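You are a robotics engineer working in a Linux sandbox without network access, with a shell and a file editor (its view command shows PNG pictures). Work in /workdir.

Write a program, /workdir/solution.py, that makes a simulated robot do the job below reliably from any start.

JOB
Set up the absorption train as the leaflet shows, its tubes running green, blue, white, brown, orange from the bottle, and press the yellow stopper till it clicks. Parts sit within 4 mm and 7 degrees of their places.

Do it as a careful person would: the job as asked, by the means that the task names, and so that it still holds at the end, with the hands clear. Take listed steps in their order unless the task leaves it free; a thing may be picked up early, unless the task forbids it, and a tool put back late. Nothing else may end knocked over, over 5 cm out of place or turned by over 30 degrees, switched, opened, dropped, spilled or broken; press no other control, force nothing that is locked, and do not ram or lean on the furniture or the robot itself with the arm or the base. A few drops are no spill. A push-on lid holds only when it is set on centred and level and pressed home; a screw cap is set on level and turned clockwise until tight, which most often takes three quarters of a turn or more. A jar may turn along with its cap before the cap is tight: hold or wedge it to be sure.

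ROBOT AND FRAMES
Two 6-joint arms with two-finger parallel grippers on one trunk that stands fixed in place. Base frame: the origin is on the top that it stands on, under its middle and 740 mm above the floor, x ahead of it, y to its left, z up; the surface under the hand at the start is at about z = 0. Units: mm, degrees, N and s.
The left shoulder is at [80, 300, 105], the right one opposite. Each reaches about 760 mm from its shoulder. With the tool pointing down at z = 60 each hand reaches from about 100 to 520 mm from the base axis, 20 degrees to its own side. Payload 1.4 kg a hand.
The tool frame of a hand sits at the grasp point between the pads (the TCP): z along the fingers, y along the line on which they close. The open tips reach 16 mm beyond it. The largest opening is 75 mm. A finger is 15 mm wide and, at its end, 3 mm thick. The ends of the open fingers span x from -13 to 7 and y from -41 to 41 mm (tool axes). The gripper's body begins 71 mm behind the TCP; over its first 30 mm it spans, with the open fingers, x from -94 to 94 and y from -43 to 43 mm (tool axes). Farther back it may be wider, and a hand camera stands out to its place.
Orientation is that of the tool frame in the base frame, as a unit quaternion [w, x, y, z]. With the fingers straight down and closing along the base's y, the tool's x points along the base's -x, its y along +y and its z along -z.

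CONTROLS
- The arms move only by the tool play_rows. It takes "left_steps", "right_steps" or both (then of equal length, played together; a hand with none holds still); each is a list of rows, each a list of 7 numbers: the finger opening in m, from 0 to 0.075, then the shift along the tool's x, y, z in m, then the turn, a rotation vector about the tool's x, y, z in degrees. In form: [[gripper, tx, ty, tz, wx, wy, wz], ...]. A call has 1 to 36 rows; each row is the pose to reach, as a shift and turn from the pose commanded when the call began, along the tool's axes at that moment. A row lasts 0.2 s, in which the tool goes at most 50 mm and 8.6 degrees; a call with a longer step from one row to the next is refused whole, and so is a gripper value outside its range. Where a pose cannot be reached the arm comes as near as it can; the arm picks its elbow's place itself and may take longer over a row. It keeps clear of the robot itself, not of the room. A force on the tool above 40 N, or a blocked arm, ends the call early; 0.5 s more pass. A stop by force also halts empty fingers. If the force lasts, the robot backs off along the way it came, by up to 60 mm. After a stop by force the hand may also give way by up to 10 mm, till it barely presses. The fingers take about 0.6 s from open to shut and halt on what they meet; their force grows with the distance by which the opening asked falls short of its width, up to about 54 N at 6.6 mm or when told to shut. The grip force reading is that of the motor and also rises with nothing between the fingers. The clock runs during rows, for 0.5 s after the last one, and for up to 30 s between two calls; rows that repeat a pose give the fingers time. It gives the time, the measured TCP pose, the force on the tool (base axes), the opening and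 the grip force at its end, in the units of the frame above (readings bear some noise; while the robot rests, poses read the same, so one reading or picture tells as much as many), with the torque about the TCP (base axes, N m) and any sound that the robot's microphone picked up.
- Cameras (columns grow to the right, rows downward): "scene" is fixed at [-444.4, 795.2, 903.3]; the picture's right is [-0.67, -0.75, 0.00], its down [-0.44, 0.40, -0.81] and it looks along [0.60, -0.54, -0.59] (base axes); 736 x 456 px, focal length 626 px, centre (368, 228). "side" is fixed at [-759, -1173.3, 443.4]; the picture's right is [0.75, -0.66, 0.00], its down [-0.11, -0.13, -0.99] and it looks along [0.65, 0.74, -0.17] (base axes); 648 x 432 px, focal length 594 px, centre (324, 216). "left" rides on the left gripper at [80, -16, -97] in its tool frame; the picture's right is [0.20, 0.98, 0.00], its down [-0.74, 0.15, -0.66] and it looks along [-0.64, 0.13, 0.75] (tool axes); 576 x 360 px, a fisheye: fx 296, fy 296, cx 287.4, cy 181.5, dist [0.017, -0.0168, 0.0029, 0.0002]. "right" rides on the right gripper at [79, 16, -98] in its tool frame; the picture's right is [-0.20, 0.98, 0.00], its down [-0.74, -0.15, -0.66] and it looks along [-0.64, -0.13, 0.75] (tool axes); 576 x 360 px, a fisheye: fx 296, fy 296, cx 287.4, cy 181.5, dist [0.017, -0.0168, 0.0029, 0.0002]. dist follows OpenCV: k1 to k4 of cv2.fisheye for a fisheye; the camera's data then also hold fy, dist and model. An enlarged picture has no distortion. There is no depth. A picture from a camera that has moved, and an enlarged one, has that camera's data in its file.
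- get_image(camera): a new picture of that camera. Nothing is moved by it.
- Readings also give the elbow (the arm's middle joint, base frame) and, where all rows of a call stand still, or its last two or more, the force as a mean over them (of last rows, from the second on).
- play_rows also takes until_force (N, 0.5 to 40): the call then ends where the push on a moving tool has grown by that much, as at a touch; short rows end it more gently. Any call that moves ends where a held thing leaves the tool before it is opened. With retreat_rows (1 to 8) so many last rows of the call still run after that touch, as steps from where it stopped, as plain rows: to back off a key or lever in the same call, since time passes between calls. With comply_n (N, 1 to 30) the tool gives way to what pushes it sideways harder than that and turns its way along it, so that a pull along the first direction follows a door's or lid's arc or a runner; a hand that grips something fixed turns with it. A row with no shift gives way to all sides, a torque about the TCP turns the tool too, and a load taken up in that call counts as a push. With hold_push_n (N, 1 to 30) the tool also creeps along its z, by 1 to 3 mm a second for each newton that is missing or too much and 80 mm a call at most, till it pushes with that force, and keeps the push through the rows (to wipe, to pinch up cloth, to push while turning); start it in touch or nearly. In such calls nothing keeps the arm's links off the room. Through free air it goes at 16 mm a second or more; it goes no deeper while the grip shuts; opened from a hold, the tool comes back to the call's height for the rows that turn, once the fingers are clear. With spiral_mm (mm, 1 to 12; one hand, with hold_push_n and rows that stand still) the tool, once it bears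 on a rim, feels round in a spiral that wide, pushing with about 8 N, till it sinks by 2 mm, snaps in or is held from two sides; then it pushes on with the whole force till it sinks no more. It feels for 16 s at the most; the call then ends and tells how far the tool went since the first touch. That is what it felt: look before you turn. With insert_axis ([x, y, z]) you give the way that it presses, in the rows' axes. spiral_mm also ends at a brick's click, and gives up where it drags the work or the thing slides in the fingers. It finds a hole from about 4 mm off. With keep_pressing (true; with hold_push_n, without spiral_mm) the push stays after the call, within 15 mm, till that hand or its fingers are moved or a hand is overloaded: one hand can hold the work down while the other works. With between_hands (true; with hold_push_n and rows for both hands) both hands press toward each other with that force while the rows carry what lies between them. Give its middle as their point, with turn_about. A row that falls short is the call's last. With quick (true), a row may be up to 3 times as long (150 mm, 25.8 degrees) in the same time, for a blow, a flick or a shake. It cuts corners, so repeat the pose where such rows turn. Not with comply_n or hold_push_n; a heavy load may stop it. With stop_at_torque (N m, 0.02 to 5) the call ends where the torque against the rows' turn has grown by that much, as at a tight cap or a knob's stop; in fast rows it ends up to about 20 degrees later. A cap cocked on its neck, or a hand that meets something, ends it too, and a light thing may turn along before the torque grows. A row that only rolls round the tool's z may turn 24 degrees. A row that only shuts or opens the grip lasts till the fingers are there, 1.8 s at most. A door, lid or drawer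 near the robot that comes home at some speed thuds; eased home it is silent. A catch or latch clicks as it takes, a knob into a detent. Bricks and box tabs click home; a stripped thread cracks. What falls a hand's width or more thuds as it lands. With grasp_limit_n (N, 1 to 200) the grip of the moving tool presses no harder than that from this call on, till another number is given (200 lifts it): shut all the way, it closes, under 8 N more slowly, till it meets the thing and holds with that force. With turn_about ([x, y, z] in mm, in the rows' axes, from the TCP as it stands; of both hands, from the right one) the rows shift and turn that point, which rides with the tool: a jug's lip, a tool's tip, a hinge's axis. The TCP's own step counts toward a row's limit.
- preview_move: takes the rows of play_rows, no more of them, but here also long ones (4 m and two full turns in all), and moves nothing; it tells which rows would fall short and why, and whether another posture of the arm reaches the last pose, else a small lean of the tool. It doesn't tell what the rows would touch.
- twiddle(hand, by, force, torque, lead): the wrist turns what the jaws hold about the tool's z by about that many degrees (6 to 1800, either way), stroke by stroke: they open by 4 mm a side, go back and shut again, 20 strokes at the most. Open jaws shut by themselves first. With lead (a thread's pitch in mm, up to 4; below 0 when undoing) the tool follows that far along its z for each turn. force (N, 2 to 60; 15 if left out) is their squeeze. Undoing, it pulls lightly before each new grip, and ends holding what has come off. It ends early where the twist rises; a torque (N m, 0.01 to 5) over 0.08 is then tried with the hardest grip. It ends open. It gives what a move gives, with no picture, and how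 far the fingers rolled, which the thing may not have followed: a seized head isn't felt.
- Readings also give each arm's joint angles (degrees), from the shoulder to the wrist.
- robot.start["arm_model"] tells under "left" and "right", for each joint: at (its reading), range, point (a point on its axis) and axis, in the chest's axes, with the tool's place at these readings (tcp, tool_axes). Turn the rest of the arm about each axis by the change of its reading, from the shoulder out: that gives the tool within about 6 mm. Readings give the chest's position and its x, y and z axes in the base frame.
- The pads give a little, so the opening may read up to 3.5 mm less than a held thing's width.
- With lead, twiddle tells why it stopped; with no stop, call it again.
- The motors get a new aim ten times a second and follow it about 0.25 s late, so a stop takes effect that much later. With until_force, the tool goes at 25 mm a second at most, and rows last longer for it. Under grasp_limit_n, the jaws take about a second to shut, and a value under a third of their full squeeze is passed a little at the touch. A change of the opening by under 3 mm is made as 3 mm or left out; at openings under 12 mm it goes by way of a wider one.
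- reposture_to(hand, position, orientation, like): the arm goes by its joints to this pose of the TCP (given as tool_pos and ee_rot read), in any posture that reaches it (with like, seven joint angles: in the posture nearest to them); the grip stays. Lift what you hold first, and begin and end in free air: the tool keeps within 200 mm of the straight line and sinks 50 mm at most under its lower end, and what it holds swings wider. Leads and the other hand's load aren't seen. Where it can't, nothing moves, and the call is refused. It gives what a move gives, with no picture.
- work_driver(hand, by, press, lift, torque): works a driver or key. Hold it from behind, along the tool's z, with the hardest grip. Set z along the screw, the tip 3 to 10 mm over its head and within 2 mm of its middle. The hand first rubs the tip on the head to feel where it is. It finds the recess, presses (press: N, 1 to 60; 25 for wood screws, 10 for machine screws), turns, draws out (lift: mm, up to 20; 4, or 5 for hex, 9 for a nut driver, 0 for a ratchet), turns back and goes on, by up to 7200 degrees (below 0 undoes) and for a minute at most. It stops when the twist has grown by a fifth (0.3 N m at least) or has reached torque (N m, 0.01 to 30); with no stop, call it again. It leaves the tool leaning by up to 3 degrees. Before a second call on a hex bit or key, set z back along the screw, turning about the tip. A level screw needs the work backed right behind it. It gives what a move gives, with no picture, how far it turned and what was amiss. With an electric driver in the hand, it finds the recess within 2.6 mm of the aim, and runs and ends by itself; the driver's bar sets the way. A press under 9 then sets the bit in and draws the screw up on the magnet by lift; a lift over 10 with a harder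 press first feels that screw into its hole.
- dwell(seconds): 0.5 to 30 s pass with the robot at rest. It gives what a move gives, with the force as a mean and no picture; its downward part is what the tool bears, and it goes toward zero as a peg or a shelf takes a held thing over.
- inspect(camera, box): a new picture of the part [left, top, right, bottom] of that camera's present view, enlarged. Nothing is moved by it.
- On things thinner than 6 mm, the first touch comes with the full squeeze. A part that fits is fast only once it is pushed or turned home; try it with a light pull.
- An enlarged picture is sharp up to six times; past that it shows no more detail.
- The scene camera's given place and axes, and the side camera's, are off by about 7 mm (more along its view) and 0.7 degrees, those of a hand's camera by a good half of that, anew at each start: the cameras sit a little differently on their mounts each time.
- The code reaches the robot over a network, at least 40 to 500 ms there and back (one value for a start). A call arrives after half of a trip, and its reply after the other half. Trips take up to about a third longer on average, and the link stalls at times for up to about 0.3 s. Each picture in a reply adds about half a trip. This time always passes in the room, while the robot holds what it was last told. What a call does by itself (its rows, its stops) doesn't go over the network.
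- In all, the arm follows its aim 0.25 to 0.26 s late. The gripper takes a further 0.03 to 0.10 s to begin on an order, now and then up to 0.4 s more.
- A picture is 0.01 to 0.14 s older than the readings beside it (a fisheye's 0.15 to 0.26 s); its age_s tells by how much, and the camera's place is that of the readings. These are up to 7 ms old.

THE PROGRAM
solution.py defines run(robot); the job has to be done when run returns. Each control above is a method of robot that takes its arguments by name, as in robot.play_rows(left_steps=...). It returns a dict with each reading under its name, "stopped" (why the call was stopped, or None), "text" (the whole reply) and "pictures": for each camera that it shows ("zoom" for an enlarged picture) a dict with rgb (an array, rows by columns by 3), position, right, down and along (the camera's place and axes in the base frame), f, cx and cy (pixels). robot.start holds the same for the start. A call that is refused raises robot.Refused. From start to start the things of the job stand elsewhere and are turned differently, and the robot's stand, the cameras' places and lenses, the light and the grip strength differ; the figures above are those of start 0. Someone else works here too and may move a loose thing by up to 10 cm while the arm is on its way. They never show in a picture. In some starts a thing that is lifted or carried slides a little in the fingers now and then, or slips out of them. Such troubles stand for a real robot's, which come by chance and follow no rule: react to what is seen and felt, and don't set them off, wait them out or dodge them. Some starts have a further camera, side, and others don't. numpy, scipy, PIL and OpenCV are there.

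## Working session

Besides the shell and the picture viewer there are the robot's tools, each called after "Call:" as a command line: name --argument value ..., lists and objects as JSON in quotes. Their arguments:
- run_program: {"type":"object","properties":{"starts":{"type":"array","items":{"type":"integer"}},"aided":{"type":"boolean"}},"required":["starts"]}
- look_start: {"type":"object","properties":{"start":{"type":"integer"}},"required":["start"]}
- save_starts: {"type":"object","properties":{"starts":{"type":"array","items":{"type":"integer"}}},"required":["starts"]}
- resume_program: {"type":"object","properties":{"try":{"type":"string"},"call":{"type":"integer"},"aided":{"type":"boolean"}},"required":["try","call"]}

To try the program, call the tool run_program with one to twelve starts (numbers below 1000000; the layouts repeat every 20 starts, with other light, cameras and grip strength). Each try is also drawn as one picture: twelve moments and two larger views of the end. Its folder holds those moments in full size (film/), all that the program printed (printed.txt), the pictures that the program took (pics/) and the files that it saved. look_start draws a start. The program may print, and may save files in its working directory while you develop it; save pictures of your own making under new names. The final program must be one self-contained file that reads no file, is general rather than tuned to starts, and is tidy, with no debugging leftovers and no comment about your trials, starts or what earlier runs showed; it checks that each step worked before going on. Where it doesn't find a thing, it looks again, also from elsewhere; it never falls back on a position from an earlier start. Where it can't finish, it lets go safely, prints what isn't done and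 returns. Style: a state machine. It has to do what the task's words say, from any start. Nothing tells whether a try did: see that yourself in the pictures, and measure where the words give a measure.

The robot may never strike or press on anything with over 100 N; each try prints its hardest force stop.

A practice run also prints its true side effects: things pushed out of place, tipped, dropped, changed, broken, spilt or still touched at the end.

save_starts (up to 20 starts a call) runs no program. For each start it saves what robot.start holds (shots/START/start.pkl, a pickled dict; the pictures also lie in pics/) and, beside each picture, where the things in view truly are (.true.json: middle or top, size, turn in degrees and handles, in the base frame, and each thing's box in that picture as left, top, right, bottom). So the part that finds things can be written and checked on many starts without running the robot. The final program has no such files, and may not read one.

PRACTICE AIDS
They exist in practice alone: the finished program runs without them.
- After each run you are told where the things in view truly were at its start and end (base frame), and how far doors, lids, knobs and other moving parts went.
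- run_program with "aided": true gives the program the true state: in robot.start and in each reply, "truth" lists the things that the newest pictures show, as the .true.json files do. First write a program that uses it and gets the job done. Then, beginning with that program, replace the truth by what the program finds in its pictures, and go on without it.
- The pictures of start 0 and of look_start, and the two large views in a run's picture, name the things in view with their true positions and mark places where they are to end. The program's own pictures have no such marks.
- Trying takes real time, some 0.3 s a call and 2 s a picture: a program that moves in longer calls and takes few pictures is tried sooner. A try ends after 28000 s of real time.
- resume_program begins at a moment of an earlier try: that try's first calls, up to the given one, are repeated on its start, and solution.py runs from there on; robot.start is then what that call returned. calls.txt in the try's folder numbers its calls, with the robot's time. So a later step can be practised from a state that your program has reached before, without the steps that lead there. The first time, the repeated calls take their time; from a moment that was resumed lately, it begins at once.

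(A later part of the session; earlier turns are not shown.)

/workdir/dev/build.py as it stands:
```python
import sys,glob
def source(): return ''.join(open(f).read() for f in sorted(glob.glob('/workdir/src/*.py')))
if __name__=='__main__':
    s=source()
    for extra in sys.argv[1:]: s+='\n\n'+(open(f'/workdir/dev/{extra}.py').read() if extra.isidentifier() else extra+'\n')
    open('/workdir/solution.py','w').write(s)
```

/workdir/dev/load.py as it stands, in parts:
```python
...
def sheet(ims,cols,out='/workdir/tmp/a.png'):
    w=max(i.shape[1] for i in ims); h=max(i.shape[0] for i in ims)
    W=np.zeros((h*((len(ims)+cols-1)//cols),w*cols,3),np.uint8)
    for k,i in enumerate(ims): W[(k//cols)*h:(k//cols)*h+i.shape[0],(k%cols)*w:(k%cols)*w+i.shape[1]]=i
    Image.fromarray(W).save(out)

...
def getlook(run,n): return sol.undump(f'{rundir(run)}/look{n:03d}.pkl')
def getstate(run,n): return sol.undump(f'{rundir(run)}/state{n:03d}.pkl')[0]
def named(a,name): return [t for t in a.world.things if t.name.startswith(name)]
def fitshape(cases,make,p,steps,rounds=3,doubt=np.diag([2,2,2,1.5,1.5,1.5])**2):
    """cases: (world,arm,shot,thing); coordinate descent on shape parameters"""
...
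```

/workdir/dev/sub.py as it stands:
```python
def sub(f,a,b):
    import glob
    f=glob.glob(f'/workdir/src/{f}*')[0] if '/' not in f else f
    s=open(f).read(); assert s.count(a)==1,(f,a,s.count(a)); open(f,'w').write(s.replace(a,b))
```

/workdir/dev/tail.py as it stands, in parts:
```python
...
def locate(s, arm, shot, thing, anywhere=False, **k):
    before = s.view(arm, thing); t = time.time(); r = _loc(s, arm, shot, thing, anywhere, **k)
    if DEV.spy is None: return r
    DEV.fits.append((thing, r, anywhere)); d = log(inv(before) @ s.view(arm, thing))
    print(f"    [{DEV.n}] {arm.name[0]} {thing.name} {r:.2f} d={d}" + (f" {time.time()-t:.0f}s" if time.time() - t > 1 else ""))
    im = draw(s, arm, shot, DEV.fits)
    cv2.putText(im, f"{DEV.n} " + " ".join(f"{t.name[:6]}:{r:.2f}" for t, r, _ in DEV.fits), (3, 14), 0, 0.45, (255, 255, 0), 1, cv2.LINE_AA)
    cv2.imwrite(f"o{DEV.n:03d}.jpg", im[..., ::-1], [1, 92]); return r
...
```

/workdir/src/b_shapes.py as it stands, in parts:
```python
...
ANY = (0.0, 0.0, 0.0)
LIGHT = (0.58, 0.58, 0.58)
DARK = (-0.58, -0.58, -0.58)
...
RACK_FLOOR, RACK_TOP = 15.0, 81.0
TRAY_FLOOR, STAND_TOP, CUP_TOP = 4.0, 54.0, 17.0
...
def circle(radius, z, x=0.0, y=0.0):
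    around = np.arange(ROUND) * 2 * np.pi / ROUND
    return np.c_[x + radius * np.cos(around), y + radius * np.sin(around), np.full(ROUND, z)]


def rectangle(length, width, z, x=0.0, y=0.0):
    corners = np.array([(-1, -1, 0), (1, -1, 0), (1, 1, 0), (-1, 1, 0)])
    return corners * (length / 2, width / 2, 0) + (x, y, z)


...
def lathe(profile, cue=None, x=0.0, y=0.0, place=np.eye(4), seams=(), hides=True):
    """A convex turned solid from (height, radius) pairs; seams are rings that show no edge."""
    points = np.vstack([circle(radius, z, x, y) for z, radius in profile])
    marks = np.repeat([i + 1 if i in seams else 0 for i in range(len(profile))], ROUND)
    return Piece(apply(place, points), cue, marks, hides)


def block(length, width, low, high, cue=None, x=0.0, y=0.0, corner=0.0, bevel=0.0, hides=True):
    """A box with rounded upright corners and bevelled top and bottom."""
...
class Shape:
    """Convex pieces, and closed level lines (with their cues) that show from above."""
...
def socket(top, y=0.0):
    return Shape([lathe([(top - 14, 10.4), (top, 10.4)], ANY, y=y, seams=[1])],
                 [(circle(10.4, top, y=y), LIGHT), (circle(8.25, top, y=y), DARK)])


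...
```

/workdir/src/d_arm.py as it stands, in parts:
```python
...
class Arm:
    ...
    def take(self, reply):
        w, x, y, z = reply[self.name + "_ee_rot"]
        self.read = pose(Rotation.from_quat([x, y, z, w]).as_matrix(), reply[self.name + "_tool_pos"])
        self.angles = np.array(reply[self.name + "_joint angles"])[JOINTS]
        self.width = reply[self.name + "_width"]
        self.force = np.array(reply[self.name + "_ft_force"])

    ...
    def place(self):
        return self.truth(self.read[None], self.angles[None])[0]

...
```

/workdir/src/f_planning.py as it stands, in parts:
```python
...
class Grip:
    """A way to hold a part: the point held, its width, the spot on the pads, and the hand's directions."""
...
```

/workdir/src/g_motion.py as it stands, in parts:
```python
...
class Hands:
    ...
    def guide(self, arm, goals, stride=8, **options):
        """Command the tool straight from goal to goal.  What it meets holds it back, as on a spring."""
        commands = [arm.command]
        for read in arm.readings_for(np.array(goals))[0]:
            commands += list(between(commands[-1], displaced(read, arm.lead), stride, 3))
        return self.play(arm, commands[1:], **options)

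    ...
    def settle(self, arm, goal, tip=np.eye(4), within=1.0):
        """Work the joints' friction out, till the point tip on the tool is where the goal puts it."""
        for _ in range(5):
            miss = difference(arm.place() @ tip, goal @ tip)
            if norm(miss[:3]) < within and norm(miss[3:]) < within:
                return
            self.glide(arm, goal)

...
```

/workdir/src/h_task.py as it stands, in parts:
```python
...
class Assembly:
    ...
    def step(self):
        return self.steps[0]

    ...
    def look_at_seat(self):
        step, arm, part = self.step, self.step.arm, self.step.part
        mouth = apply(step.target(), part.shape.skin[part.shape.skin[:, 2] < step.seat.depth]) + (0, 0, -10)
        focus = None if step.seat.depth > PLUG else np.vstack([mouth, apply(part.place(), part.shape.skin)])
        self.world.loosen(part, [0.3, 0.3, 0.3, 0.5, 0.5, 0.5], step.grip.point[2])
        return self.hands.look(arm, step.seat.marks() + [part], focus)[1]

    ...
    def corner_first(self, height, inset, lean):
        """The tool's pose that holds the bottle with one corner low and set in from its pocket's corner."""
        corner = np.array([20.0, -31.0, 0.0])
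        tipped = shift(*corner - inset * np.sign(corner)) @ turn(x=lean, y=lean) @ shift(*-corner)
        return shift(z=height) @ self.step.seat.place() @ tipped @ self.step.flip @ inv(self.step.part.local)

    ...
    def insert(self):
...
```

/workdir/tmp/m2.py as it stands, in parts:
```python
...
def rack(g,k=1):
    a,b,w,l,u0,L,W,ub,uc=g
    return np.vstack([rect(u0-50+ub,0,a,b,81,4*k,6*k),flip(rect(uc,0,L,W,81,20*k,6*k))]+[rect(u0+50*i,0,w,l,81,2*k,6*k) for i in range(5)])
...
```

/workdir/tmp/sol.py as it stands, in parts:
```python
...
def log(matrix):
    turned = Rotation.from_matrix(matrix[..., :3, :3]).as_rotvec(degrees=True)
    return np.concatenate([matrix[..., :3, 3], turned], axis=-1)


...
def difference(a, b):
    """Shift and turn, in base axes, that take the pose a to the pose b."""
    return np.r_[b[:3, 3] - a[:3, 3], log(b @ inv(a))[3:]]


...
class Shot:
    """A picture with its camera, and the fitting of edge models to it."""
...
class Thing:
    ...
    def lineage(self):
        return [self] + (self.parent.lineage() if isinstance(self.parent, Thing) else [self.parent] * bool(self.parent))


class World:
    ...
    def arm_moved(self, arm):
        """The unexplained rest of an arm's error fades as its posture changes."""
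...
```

View /workdir/tmp/a.png

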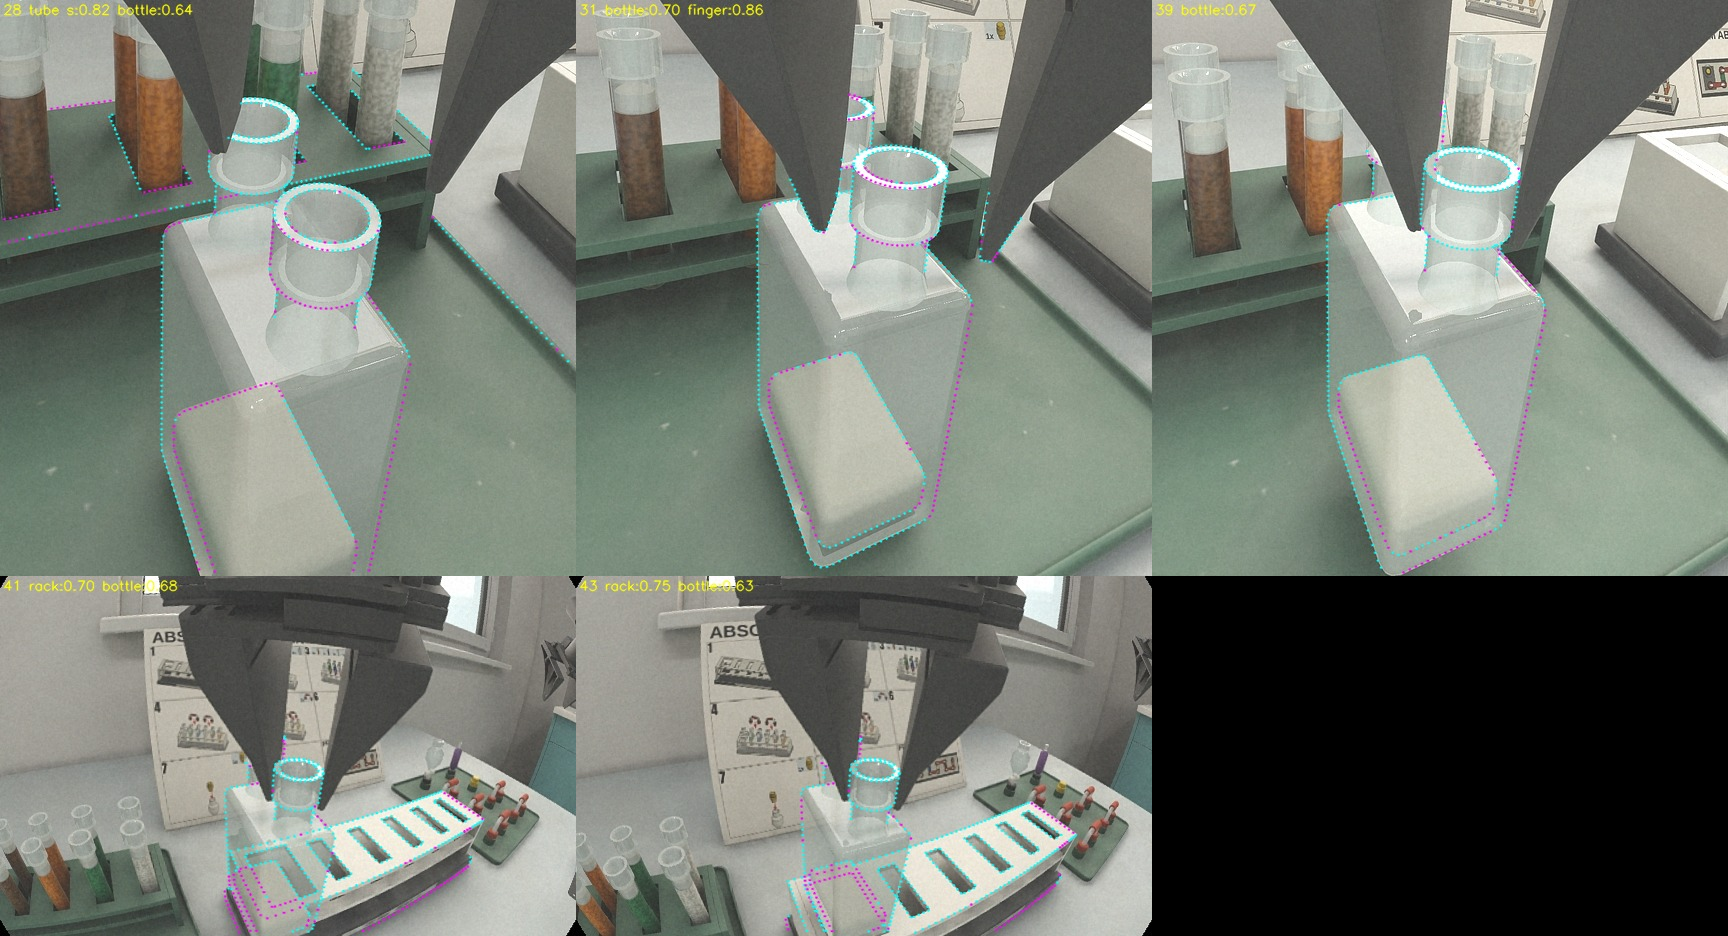

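```bash
cd /workdir && cat > tmp/f2.py <<'E'
import sys; sys.path.insert(0,'dev')
from load import *
a=getstate(9,51); print(log(inv(a.step.seat.place())@a.step.part.place()), log(a.rack.place()))
cases=[]
for r,n in((7,16),(7,23),(7,25),(7,38),(9,41),(9,43)):
    a,arm,sh=getlook(r,n); a.world.locate(arm,sh,a.rack); cases.append((a.world,arm,sh,a.rack))
s,d=pickle.load(open('runs/005_start0/data.pkl','rb'))
print([(i,x[0],x[3]) for i,x in enumerate(d)])
def make(L,W,x,bl,bw,bx,bh,hl,hw,sl,sw,c,b):
    holes=[rectangle(hl,hw,81,-125)]+[rectangle(sl,sw,81,(i-1.5)*50) for i in range(5)]
    return Shape([block(L,W,bh,81,x=x),block(bl,bw,0,bh,DARK,x=bx,corner=c,bevel=min(b,c))],[(h,DARK) for h in holes]+[(rectangle(L,W,81,x),LIGHT)])
ims=fitshape(cases,make,dict(L=311.5,W=79.7,x=-1,bl=324,bw=100,bx=-1,bh=15,hl=41.2,hw=63.4,sl=17,sw=55,c=2,b=1),dict(x=.5,L=.7,W=.4,hl=.3,hw=.3,sl=.25,sw=.3,bx=.6,bl=.7,bw=.7,c=1,b=.6))
sheet(ims,3)
E
python3 tmp/f2.py
```

```text
[11.67 19.06 67.65  5.36 -2.03 -0.18] [319.13  57.47  -0.    -0.     0.   -93.14]
[(0, 'left', None), (1, 'left', [168, 0, 408, 240]), (2, 'left', [230, 30, 350, 150]), (3, 'left', None), (4, 'left', [168, 0, 408, 240]), (5, 'left', None), (6, 'left', [168, 0, 408, 240]), (7, 'left', [230, 30, 350, 150]), (8, 'left', None), (9, 'left', [168, 0, 408, 240]), (10, 'left', None), (11, 'left', [168, 0, 408, 240]), (12, 'left', None), (13, 'left', [168, 0, 408, 240]), (14, 'left', None), (15, 'left', [168, 0, 408, 240]), (16, 'left', None), (17, 'left', [168, 0, 408, 240]), (18, 'left', None), (19, 'left', [168, 0, 408, 240]), (20, 'left', None), (21, 'left', [168, 0, 408, 240]), (22, 'left', None), (23, 'left', [168, 0, 408, 240]), (24, 'left', None), (25, 'left', [168, 0, 408, 240]), (26, 'left', None), (27, 'left', [168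, 0, 408, 240]), (28, 'left', None), (29, 'left', [168, 0, 408, 240]), (30, 'right', None), (31, 'right', [168, 0, 408, 240]), (32, 'right', None), (33, 'right', [168, 0, 408, 240]), (34, 'right', None), (35, 'right', [168, 0, 408, 240]), (36, 'right', None), (37, 'right', [168, 0, 408, 240]), (38, 'right', None), (39, 'right', [168, 0, 408, 240]), (40, 'right', None), (41, 'right', [168, 0, 408, 240]), (42, 'right', None), (43, 'right', [168, 0, 408, 240]), (44, 'right', None), (45, 'right', [168, 0, 408, 240])]
0.825 {'L': 312.2, 'W': 80.1, 'x': -2.5, 'bl': 325.4, 'bw': 97.9, 'bx': 0.2, 'bh': 15, 'hl': 41.2, 'hw': 63.7, 'sl': 16.75, 'sw': 55, 'c': 1, 'b': 2.8}
0.828 {'L': 312.2, 'W': 80.1, 'x': -2.2, 'bl': 324.98, 'bw': 97.06, 'bx': 0.2, 'bh': 15, 'hl': 41.2, 'hw': 63.52, 'sl': 16.75, 'sw': 55, 'c': 1, 'b': 3.88}
0.83 {'L': 312.96, 'W': 80.1, 'x': -1.84, 'bl': 324.98, 'bw': 97.06, 'bx': -0.02, 'bh': 15, 'hl': 41.2, 'hw': 63.63, 'sl': 16.84, 'sw': 54.89, 'c': 1, 'b': 3.88}
```

View /workdir/tmp/a.png

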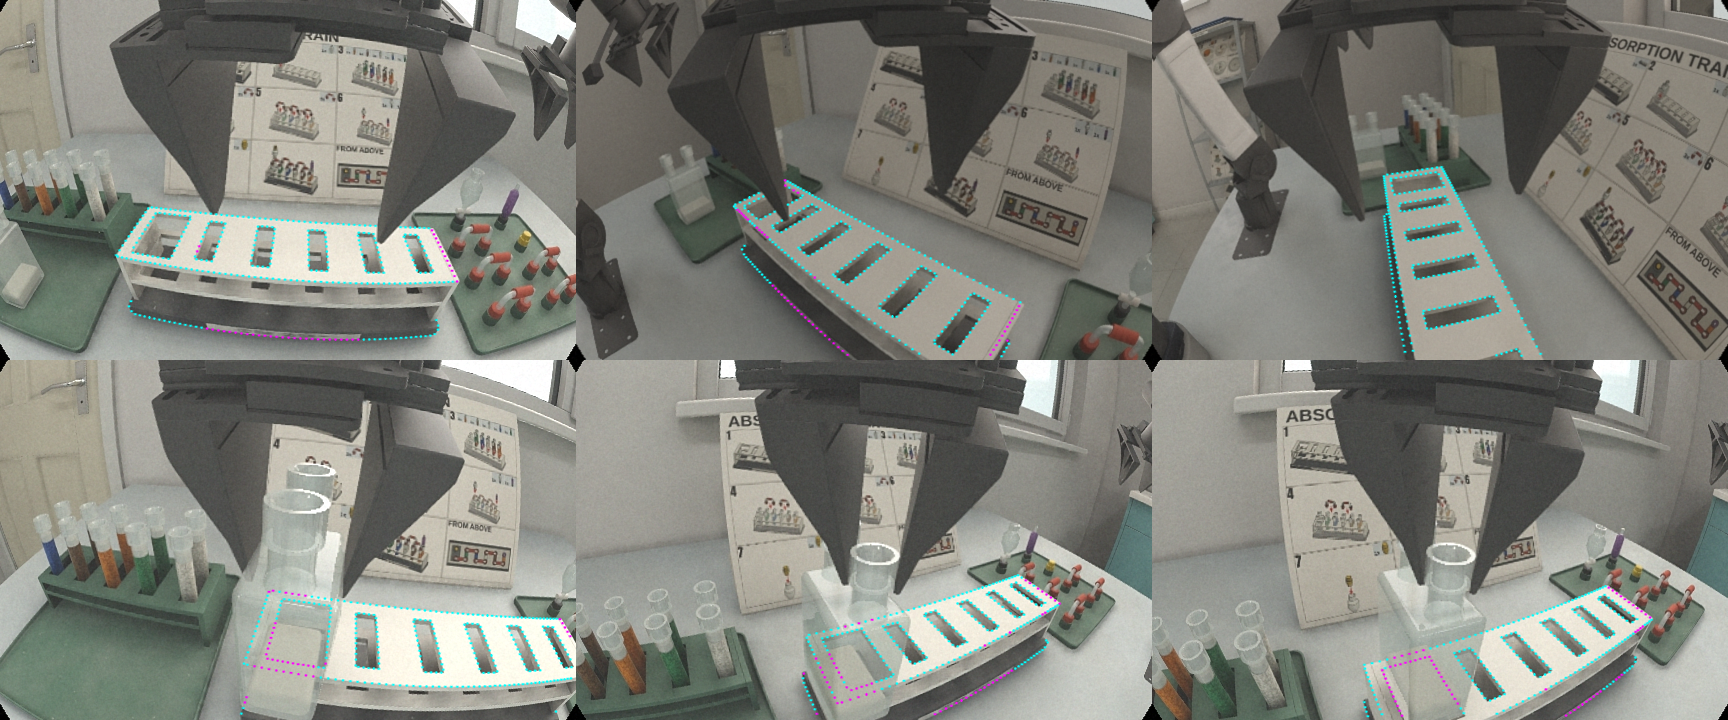

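```bash
cd /workdir && cat > tmp/f2.py <<'E'
import sys; sys.path.insert(0,'dev')
from load import *
s,d=pickle.load(open('runs/005_start0/data.pkl','rb'))
def old(i,name):
    a=getstate(7,26); side,rd,p,b=d[i]; arm=a.left if side=='left' else a.right
    arm.take(rd); sh=Shot(p); arm.read=sh.place@inv(arm.lens); a.world.arm_moved(arm); t=named(a,name)
    for x in t[0].lineage()[::-1]+t: a.world.locate(arm,sh,x)
    return [(a.world,arm,sh,x) for x in t]
def new(r,n,name):
    a,arm,sh=getlook(r,n); t=named(a,name)[0]; a.world.locate(arm,sh,t); return [(a.world,arm,sh,t)]
if __name__=='__main__':
  cases=sum([old(i,'rack') for i in(15,19,21,23,25,27)]+[new(7,n,'rack') for n in(16,23,25)],[])
  def make(L,W,x,bl,bw,bx,bh,hl,hw,hx,sl,sw,c,b):
    holes=[rectangle(hl,hw,81,hx)]+[rectangle(sl,sw,81,(i-1.5)*50) for i in range(5)]
    return Shape([block(L,W,bh,81,x=x),block(bl,bw,0,bh,DARK,x=bx,corner=c,bevel=min(b,c))],[(h,DARK) for h in holes]+[(rectangle(L,W,81,x),LIGHT)])
  ims=fitshape(cases,make,dict(L=316,W=80,x=0,bl=324,bw=100,bx=0,bh=15,hl=41.2,hw=63.4,hx=-125,sl=17,sw=55,c=4,b=3),dict(L=.5,W=.3,hl=.25,hw=.3,hx=.25,sl=.2,sw=.3,c=1,b=.6))[:3]
  cases=sum([new(r,n,'bottle') for r,n in((7,28),(7,31),(7,36),(9,28),(9,31),(9,39))]+[old(i,'bottle') for i in(6,9)],[])
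  def make(H,c,b,fl,fw,f0,f1,fc,fb,nr,ny,top):
    return Shape([block(40,62,0,H,ANY,corner=c,bevel=min(b,c),hides=False),block(fl,fw,f0,f1,LIGHT,corner=fc,bevel=min(fb,fc))]+[lathe([(H+6,nr),(top-14,nr)],ANY,y=y,seams=[0,1],hides=False) for y in(-ny,ny)])+socket(top,-ny)+socket(top,ny)
  ims+=fitshape(cases,make,dict(H=86.3,c=5,b=4,fl=34,fw=56,f0=3,f1=18,fc=4,fb=3,nr=8.5,ny=19,top=120),dict(c=.5,b=.5,ny=.25,top=.4,H=.5,f1=.4,f0=.4,fl=.3,fw=.3,fc=.5,fb=.5,nr=.2),4)[3:6]
  sheet(ims,3)
E
python3 tmp/f2.py
```

```text
0.919 {'L': 315.5, 'W': 79.7, 'x': 0, 'bl': 324, 'bw': 100, 'bx': 0, 'bh': 15, 'hl': 41.2, 'hw': 63.4, 'hx': -125, 'sl': 17, 'sw': 55, 'c': 1, 'b': 4.8}
0.92 {'L': 315.8, 'W': 79.7, 'x': 0, 'bl': 324, 'bw': 100, 'bx': 0, 'bh': 15, 'hl': 41.35, 'hw': 63.4, 'hx': -125, 'sl': 17, 'sw': 55, 'c': 1, 'b': 4.8}
0.921 {'L': 315.8, 'W': 79.7, 'x': 0, 'bl': 324, 'bw': 100, 'bx': 0, 'bh': 15, 'hl': 41.35, 'hw': 63.4, 'hx': -125.09, 'sl': 17, 'sw': 55.11, 'c': 1, 'b': 5.45}
0.805 {'H': 85.8, 'c': 5, 'b': 3.0, 'fl': 34, 'fw': 55.7, 'f0': 2.6, 'f1': 18.4, 'fc': 4, 'fb': 3, 'nr': 8.5, 'ny': 18.75, 'top': 119.6}
0.823 {'H': 85.8, 'c': 5.3, 'b': 3.0, 'fl': 33.82, 'fw': 55.7, 'f0': 2.6, 'f1': 18.4, 'fc': 3.7, 'fb': 3, 'nr': 8.5, 'ny': 18.75, 'top': 119.36}
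0.826 {'H': 85.8, 'c': 5.3, 'b': 3.0, 'fl': 33.82, 'fw': 55.7, 'f0': 2.31, 'f1': 18.26, 'fc': 4.24, 'fb': 3, 'nr': 8.5, 'ny': 18.75, 'top': 119.22}
0.831 {'H': 85.69, 'c': 5.3, 'b': 3.11, 'fl': 33.82, 'fw': 55.7, 'f0': 2.31, 'f1': 18.26, 'fc': 4.13, 'fb': 3, 'nr': 8.54, 'ny': 18.8, 'top': 119.05}
```

View /workdir/tmp/a.png

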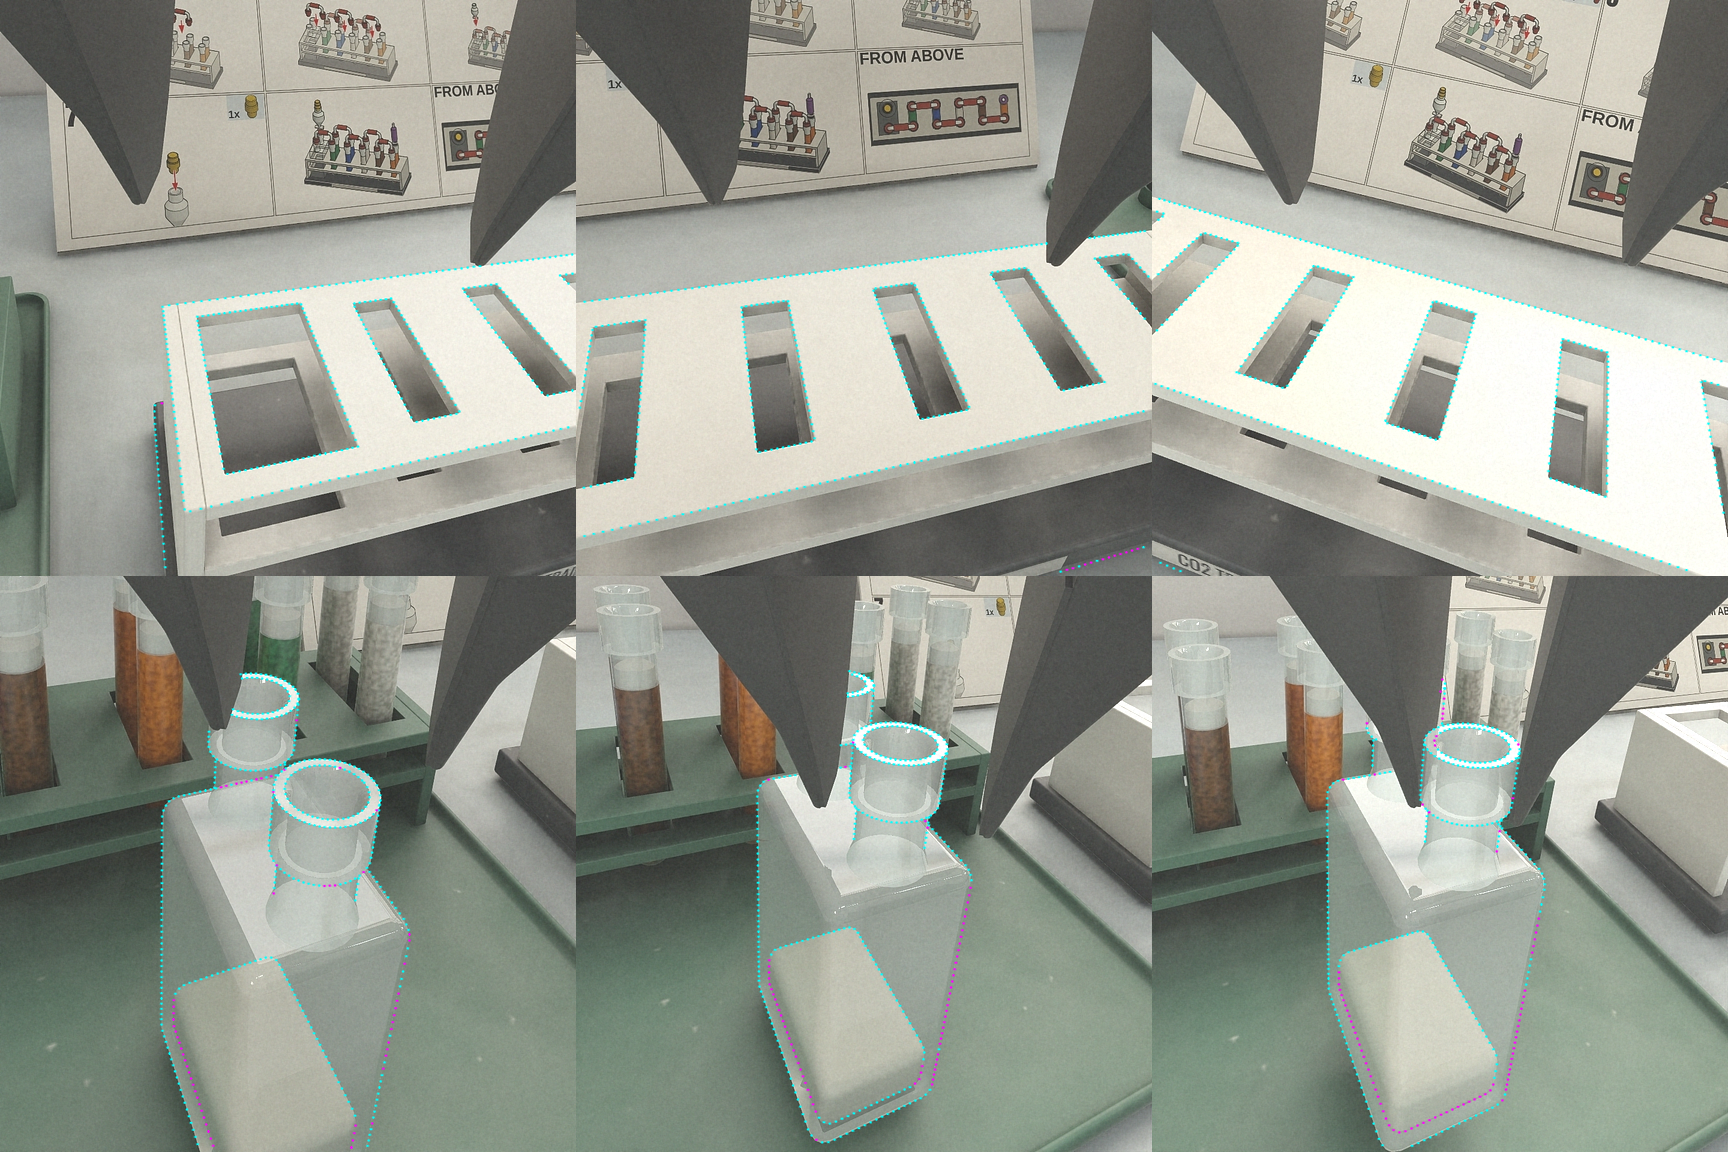

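```bash
cd /workdir && cat > tmp/f3.py <<'E'
import sys; sys.path.insert(0,'dev'); sys.path.insert(0,'tmp')
from f2 import *
def sock(top,y,ro,ri,ln): return Shape([lathe([(top-ln,ro),(top,ro)],ANY,y=y,seams=[1])],[(circle(ro,top,y=y),LIGHT),(circle(ri,top,y=y),DARK)])
cases=sum([new(r,n,'bottle') for r,n in((7,28),(7,31),(7,36),(9,28),(9,31),(9,39))]+[old(i,'bottle') for i in(6,9)],[])
def make(H,c,b,fl,fw,f0,f1,fc,fb,nr,ro,ri,ln,W,D):
    return Shape([block(W,D,0,H,ANY,corner=c,bevel=min(b,c),hides=False),block(fl,fw,f0,f1,LIGHT,corner=fc,bevel=min(fb,fc))]+[lathe([(H+6,nr),(106,nr)],ANY,y=y,seams=[0,1],hides=False) for y in(-19,19)])+sock(120,-19,ro,ri,ln)+sock(120,19,ro,ri,ln)
ims=fitshape(cases,make,dict(W=40.3,D=62.3,H=86.3,c=5,b=4,fl=34,fw=56,f0=3,f1=18,fc=4,fb=3,nr=8.5,ro=10.5,ri=8.3,ln=14),dict(ro=.1,ri=.1,ln=.3,W=.15,D=.2,c=.5,b=.5,H=.4,f1=.4,f0=.4,fl=.3,fw=.3,fc=.5,fb=.5,nr=.2),4)[3:6]
cases=sum([old(i,'tube s') for i in(1,4,6,9,11)]+[new(r,n,'tube s') for r,n in((7,12),(9,28),(7,28),(7,10),(7,6))],[])
def make(L,W,z,hl,hw,p,tl,tw,ty,c,b,th):
    return Shape([block(L,W,4,z),block(tl,tw,0,th,DARK,y=ty,corner=c,bevel=min(b,c),hides=False)],[(rectangle(hl,hw,z,p*i),ANY) for i in range(-2,3)]+[(rectangle(L,W,z),ANY)])
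ims+=fitshape(cases,make,dict(L=225,W=80.4,z=54,hl=18.3,hw=56.5,p=46,tl=250,tw=260,ty=-51,c=12,b=2,th=9),dict(L=.6,W=.6,hl=.3,hw=.4,z=.6,ty=.6,tl=.6,tw=.6,th=.7,b=.6,c=1.5,p=.1))[:3]
cases=sum([old(i,'green')+old(i,'orange')+old(i,'white')+old(i,'brown') for i in(1,4,11)],[])
def make(r,ro,ri,ln):
    return Shape([lathe([(27, r), (120-ln, r)], ANY, y=y, seams=[0, 1]) for y in (-19, 19)])+sock(120,-19,ro,ri,ln)+sock(120,19,ro,ri,ln)
fitshape(cases,make,dict(r=8,ro=10.5,ri=8.3,ln=14),dict(r=.15,ro=.1,ri=.1,ln=.3))
sheet(ims[3:],3)
E
python3 tmp/f3.py
```

```text
0.811 {'W': 40.15, 'D': 62.3, 'H': 86.3, 'c': 5.5, 'b': 3.0, 'fl': 34, 'fw': 56, 'f0': 2.6, 'f1': 18.8, 'fc': 4.5, 'fb': 3, 'nr': 8.5, 'ro': 10.5, 'ri': 8.3, 'ln': 14}
0.833 {'W': 40.33, 'D': 62.42, 'H': 86.54, 'c': 5.5, 'b': 3.3, 'fl': 34, 'fw': 56, 'f0': 2.6, 'f1': 18.8, 'fc': 4.2, 'fb': 3, 'nr': 8.62, 'ro': 10.5, 'ri': 8.3, 'ln': 14.18}
0.838 {'W': 40.33, 'D': 62.49, 'H': 86.54, 'c': 5.32, 'b': 3.3, 'fl': 34, 'fw': 56.11, 'f0': 2.46, 'f1': 18.66, 'fc': 3.84, 'fb': 3, 'nr': 8.62, 'ro': 10.54, 'ri': 8.37, 'ln': 14.07}
0.841 {'W': 40.3, 'D': 62.49, 'H': 86.63, 'c': 5.32, 'b': 3.3, 'fl': 34, 'fw': 56.11, 'f0': 2.46, 'f1': 18.66, 'fc': 3.84, 'fb': 3, 'nr': 8.62, 'ro': 10.54, 'ri': 8.33, 'ln': 14.13}
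0.842 {'L': 225.6, 'W': 80.4, 'z': 52.8, 'hl': 18.3, 'hw': 56.5, 'p': 46, 'tl': 250.6, 'tw': 260.6, 'ty': -49.8, 'c': 12, 'b': 2, 'th': 9}
0.842 {'L': 225.6, 'W': 80.4, 'z': 53.16, 'hl': 18.3, 'hw': 56.5, 'p': 46, 'tl': 250.6, 'tw': 260.6, 'ty': -49.8, 'c': 12.9, 'b': 2, 'th': 9}
0.842 {'L': 225.38, 'W': 80.4, 'z': 52.94, 'hl': 18.41, 'hw': 56.5, 'p': 46, 'tl': 250.38, 'tw': 261.03, 'ty': -49.8, 'c': 12.9, 'b': 2, 'th': 9}
0.742 {'r': 8, 'ro': 10.5, 'ri': 8.3, 'ln': 14}
0.743 {'r': 7.91, 'ro': 10.5, 'ri': 8.3, 'ln': 14}
0.743 {'r': 7.91, 'ro': 10.5, 'ri': 8.3, 'ln': 14}
```

View /workdir/tmp/a.png

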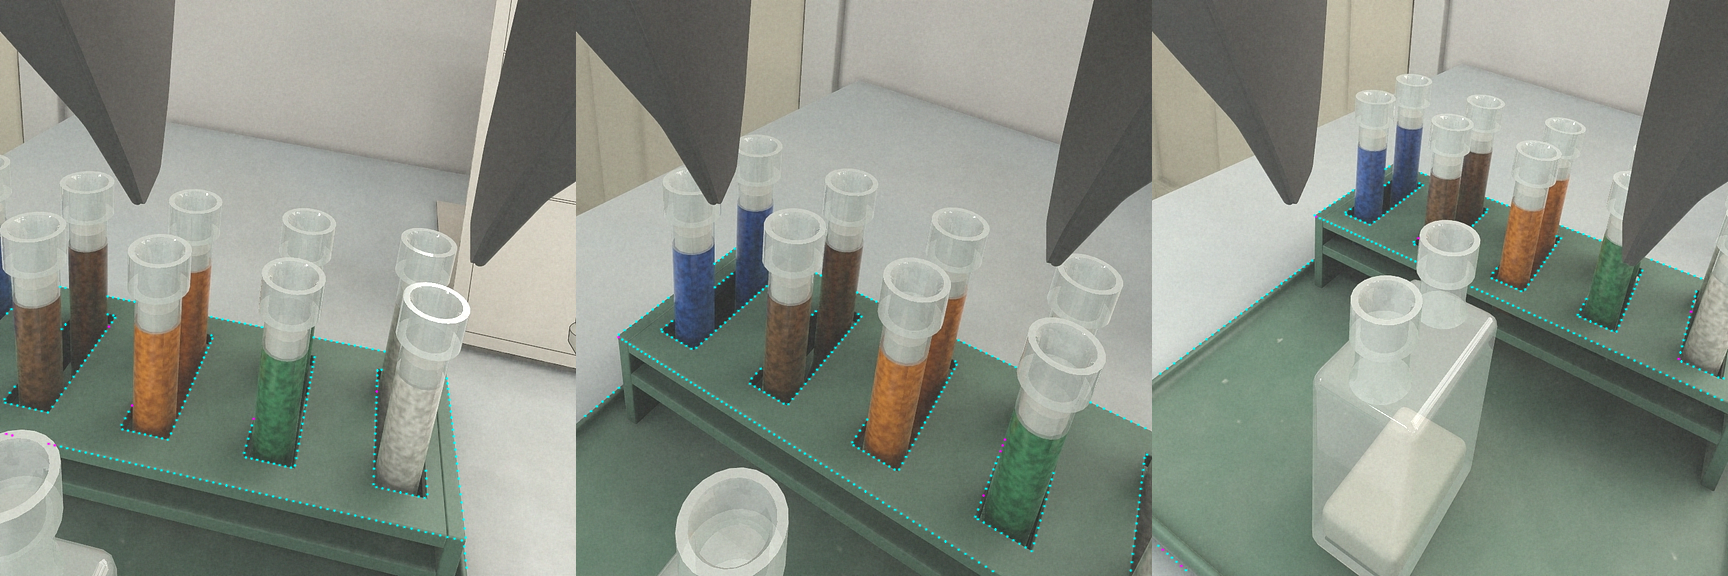

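```bash
cd /workdir && python3 - <<'E'
import sys; sys.path.insert(0,'/workdir/dev')
from sub import sub
sub('b_','block(40, 62, 0, 86.3, ANY, corner=4.4, bevel=3.5, hides=False)','block(40.3, 62.4, 0, 86.5, ANY, corner=5.3, bevel=3.3, hides=False)')
sub('b_','block(34, 56.2, 3.2, 18.2, LIGHT, corner=4, bevel=3, hides=False)','block(34, 56, 2.5, 18.6, LIGHT, corner=4, bevel=3)')
sub('b_','[(92, 8.5), (106, 8.5)]','[(92, 8.6), (106, 8.6)]')
sub('b_','[(top - 14, 10.4), (top, 10.4)]','[(top - 14, 10.5), (top, 10.5)]')
sub('b_','[(circle(10.4, top, y=y), LIGHT), (circle(8.25, top, y=y), DARK)]','[(circle(10.5, top, y=y), LIGHT), (circle(8.3, top, y=y), DARK)]')
sub('b_','''    return Shape([block(312, 80, RACK_FLOOR, RACK_TOP, x=-1), block(324, 100, 0, RACK_FLOOR, DARK, x=-1, corner=2)],
                 [(hole, DARK) for hole in holes] + [(rectangle(311.5, 79.7, RACK_TOP, -1), LIGHT)])''','''    return Shape([block(315.8, 79.8, RACK_FLOOR, RACK_TOP), block(324, 100, 0, RACK_FLOOR, DARK, corner=2, bevel=1.5)],
                 [(hole, DARK) for hole in holes] + [(rectangle(315.8, 79.8, RACK_TOP), LIGHT)])''')
sub('b_','4.0, 54.0, 17.0','4.0, 53.5, 17.0')
sub('b_','block(250, 260, 0, 9, DARK, y=-51','block(250.4, 260.6, 0, 9, DARK, y=-50')
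sub('b_','(rectangle(225, 80.4, STAND_TOP), ANY)','(rectangle(225.4, 80.4, STAND_TOP), ANY)')
sub('f_','Grip((0, 0, 85), 40, (0, 0, 0), (90, 270), range(20, 51, 5), -3)','Grip((0, 0, 88), 40, (0, 0, 0), (90, 270), range(15, 51, 5), -9)')
sub('h_','SQUEEZE = 30','SQUEEZE = 50')
sub('h_','''            self.hands.guide(arm, [self.corner_first(depth - 6, 2.8, 5)], 3)
''','''            self.look_at_seat()
            self.hands.settle(arm, self.corner_first(depth + 4, 2.8, 5), part.local)
            print(difference(self.corner_first(depth + 4, 2.8, 5) @ part.local, part.place()))
            self.hands.guide(arm, [self.corner_first(depth - 6, 2.8, 5)], 3)
            print(difference(self.corner_first(depth - 6, 2.8, 5) @ part.local, part.place()))
''')
E
python3 dev/build.py tail
```

```text
(no output)
```

Call:
run_program --starts '[0]'

```text
start 0: the program ran to its end; ended at 93 s after 51 calls; force stops 0; side effects: none; picture: runs/010_start0/film.png
truly, at the start (base frame, mm): absorption rack middle [319.0, 65.0, 41.0], turned -92.0 degrees; two-necked bottle middle [265.0, 389.0, 64.0], turned -88.0 degrees; green absorption tube middle [388.0, 348.0, 63.0], turned -88.0 degrees; blue absorption tube middle [382.0, 486.0, 63.0], turned -88.0 degrees; white absorption tube middle [390.0, 302.0, 63.0], turned -88.0 degrees; brown absorption tube middle [384.0, 440.0, 63.0], turned -88.0 degrees; orange absorption tube middle [386.0, 394.0, 63.0], turned -88.0 degrees; glass bridge middle [270.0, -202.0, 30.0], turned -90.0 degrees; glass bridge middle [270.0, -318.0, 30.0], turned -90.0 degrees; glass bridge middle [330.0, -202.0, 30.0], turned -90.0 degrees; glass bridge middle [330.0, -318.0, 30.0], turned -90.0 degrees; glass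 bridge middle [390.0, -202.0, 30.0], turned -90.0 degrees; guard tube middle [450.0, -310.0, 49.0], turned -90.0 degrees; dropping funnel middle [450.0, -210.0, 57.0], turned -90.0 degrees; funnel stopper middle [390.0, -318.0, 21.0], turned 90.0 degrees; bridge tray middle [355.0, -260.0, 9.0], turned -90.0 degrees
truly, at the end (base frame, mm): absorption rack middle [319.0, 65.0, 41.0], turned -92.0 degrees; two-necked bottle middle [324.0, 190.0, 77.0], turned -93.0 degrees; green absorption tube middle [388.0, 348.0, 63.0], turned -88.0 degrees; blue absorption tube middle [382.0, 486.0, 63.0], turned -88.0 degrees; white absorption tube middle [390.0, 302.0, 63.0], turned -88.0 degrees; brown absorption tube middle [384.0, 440.0, 63.0], turned -88.0 degrees; orange absorption tube middle [386.0, 394.0, 63.0], turned -88.0 degrees; glass bridge middle [270.0, -202.0, 30.0], turned -90.0 degrees; glass bridge middle [270.0, -318.0, 30.0], turned -90.0 degrees; glass bridge middle [330.0, -202.0, 30.0], turned -90.0 degrees; glass bridge middle [330.0, -318.0, 30.0], turned -90.0 degrees; glass bridge middle [390.0, -202.0, 30.0], turned -90.0 degrees; guard tube middle [450.0, -310.0, 49.0], turned -90.0 degrees; dropping funnel middle [450.0, -210.0, 57.0], turned -90.0 degrees; funnel stopper middle [390.0, -318.0, 21.0], turned 90.0 degrees; absorption tube tray middle [335.0, 392.0, 27.0], turned -88.0 degrees
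 -0.1  0.2]
== carry bottle call 34 t=62.3
  (35) l n=11 at [284.  187.9 184.1] lag [-3.2  2.5 -2.9 -0.   0.8 -0.3] F [-0.9  0.8 -0.3] w 39.5 g 54.1   
    [36] l rack 0.92 d=[-0.4  1.3 -0.2  0.1 -0.1  0.1]
    [36] l bottle 0.70 d=[ 0.1 -0.  -0.1 -0.   0.  -0.1]
== insert bottle call 36 t=69.1
  (37) l n=4 at [329.4 184.7 181. ] lag [-3.4  2.9 -3.2  0.6  1.  -0. ] F [-2.1  1.1 -2. ] w 39.5 g 53.3   
    [38] l rack 0.92 d=[-0.7  0.6  0.2 -0.  -0.1  0.2]
    [38] l bottle 0.72 d=[ 0.   0.   0.   0.   0.  -0.1]
  (39) l n=3 at [326.  176.4 177.9] lag [-0.7 -0.2 -2.5 -0.   0.8 -0.2] F [ 3.4 -0.9  1.8] w 39.5 g 54.1   
  (40) l n=1 at [325.  177.4 176.9] lag [-0.1 -0.9 -3.2 -0.2  1.1 -0.2] F [ 3.5 -1.4  1.3] w 39.5 g 54.1   
  (41) l n=1 at [324.3 179.2 177.3] lag [ 0.1 -0.1 -3.2 -0.   1.1 -0.2] F [ 1.8 -1.3  0.5] w 39.5 g 54.0   
    [42] l rack 0.93 d=[-0.4 -0.  -0.3  0.   0.  -0.1]
    [42] l bottle 0.70 d=[ 0.   0.1 -0.   0.  -0.   0.1]
[ 0.8 -0.1  0.  -0.   0.   0.1]
  (43) l n=4 at [322.  179.8 170.8] lag [-1.6  0.6  0.2  0.   1.   0.1] F [ 4.1 -2.2  2.1] w 39.5 g 54.0   
[-1.5  0.9  3.3  0.1 -0.   0.3]
67.76852108821645
  (44) l n=10 at [320.5 176.8 159.3] lag [ 2.5  2.5 -0.7  1.3 -0.6 -0.3] F [ 1.5 -0.8  2.4] w 39.5 g 54.3   
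56.470415194978315
  (45) l n=8 at [327.9 183.9 148.6] lag [-1.1 -0.  -2.2  0.1  0.3  0.1] F [-2.6 -0.9 -2.4] w 39.5 g 54.2   
44.969162558946465
  (46) l n=7 at [328.4 183.6 106.1] lag [-0.5 -0.4  7.1  0.  -0.  -0. ] F [ 2.5 -0.6  6.8] w 39.5 g 54.0   
2.4261997856470146
    [47] l rack 0.86 d=[ 0.5  0.3 -0.4 -0.  -0.   0. ]
    [47] l bottle 0.72 d=[-0.3 -0.2  0.  -0.1  0.1  0. ]
2.9148959903294855
== release bottle call 47 t=86.7
  (48) l n=2 at [327.5 183.4 107.1] lag [-0.8 -0.8 -0.7 -0.   0.4 -0.4] F [ 1.  -0.4 -1.4] w 39.5 g 54.1   
  (49) l n=3 at [327.2 183.4 108.2] lag [-1.1 -0.8  0.4  0.   0.1 -0.2] F [-0.4  0.2 -0.7] w 56.3 g 0.1   
  (50) l n=3 at [326.2 183.7 135.7] lag [-1.   0.3 -2.3 -0.   0.1  0.1] F [-0.5  0.6 -1.9] w 56.3 g 0.1   
== check bottle call 50 t=92.2
    [51] l rack 0.88 d=[ 0.3 -0.8  0.4 -0.1 -0.2 -0. ]
    [51] l bottle 0.83 d=[-0.2  0.3  2.4  0.1  0.2 -0.3]
bottle placed [ 0.3  0.1  2.4  0.2 -0.1 -0.3]
== next bottle call 51 t=92.2
== approach green tube call 51 t=92.2
approach: no clear way for the left arm
== give_up green tube call 51 t=92.2
Not done: green tube, blue tube, white tube, brown tube, orange tube, bridge, bridge, bridge, bridge, bridge, guard tube, funnel, stopper
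real 21.197320003
```

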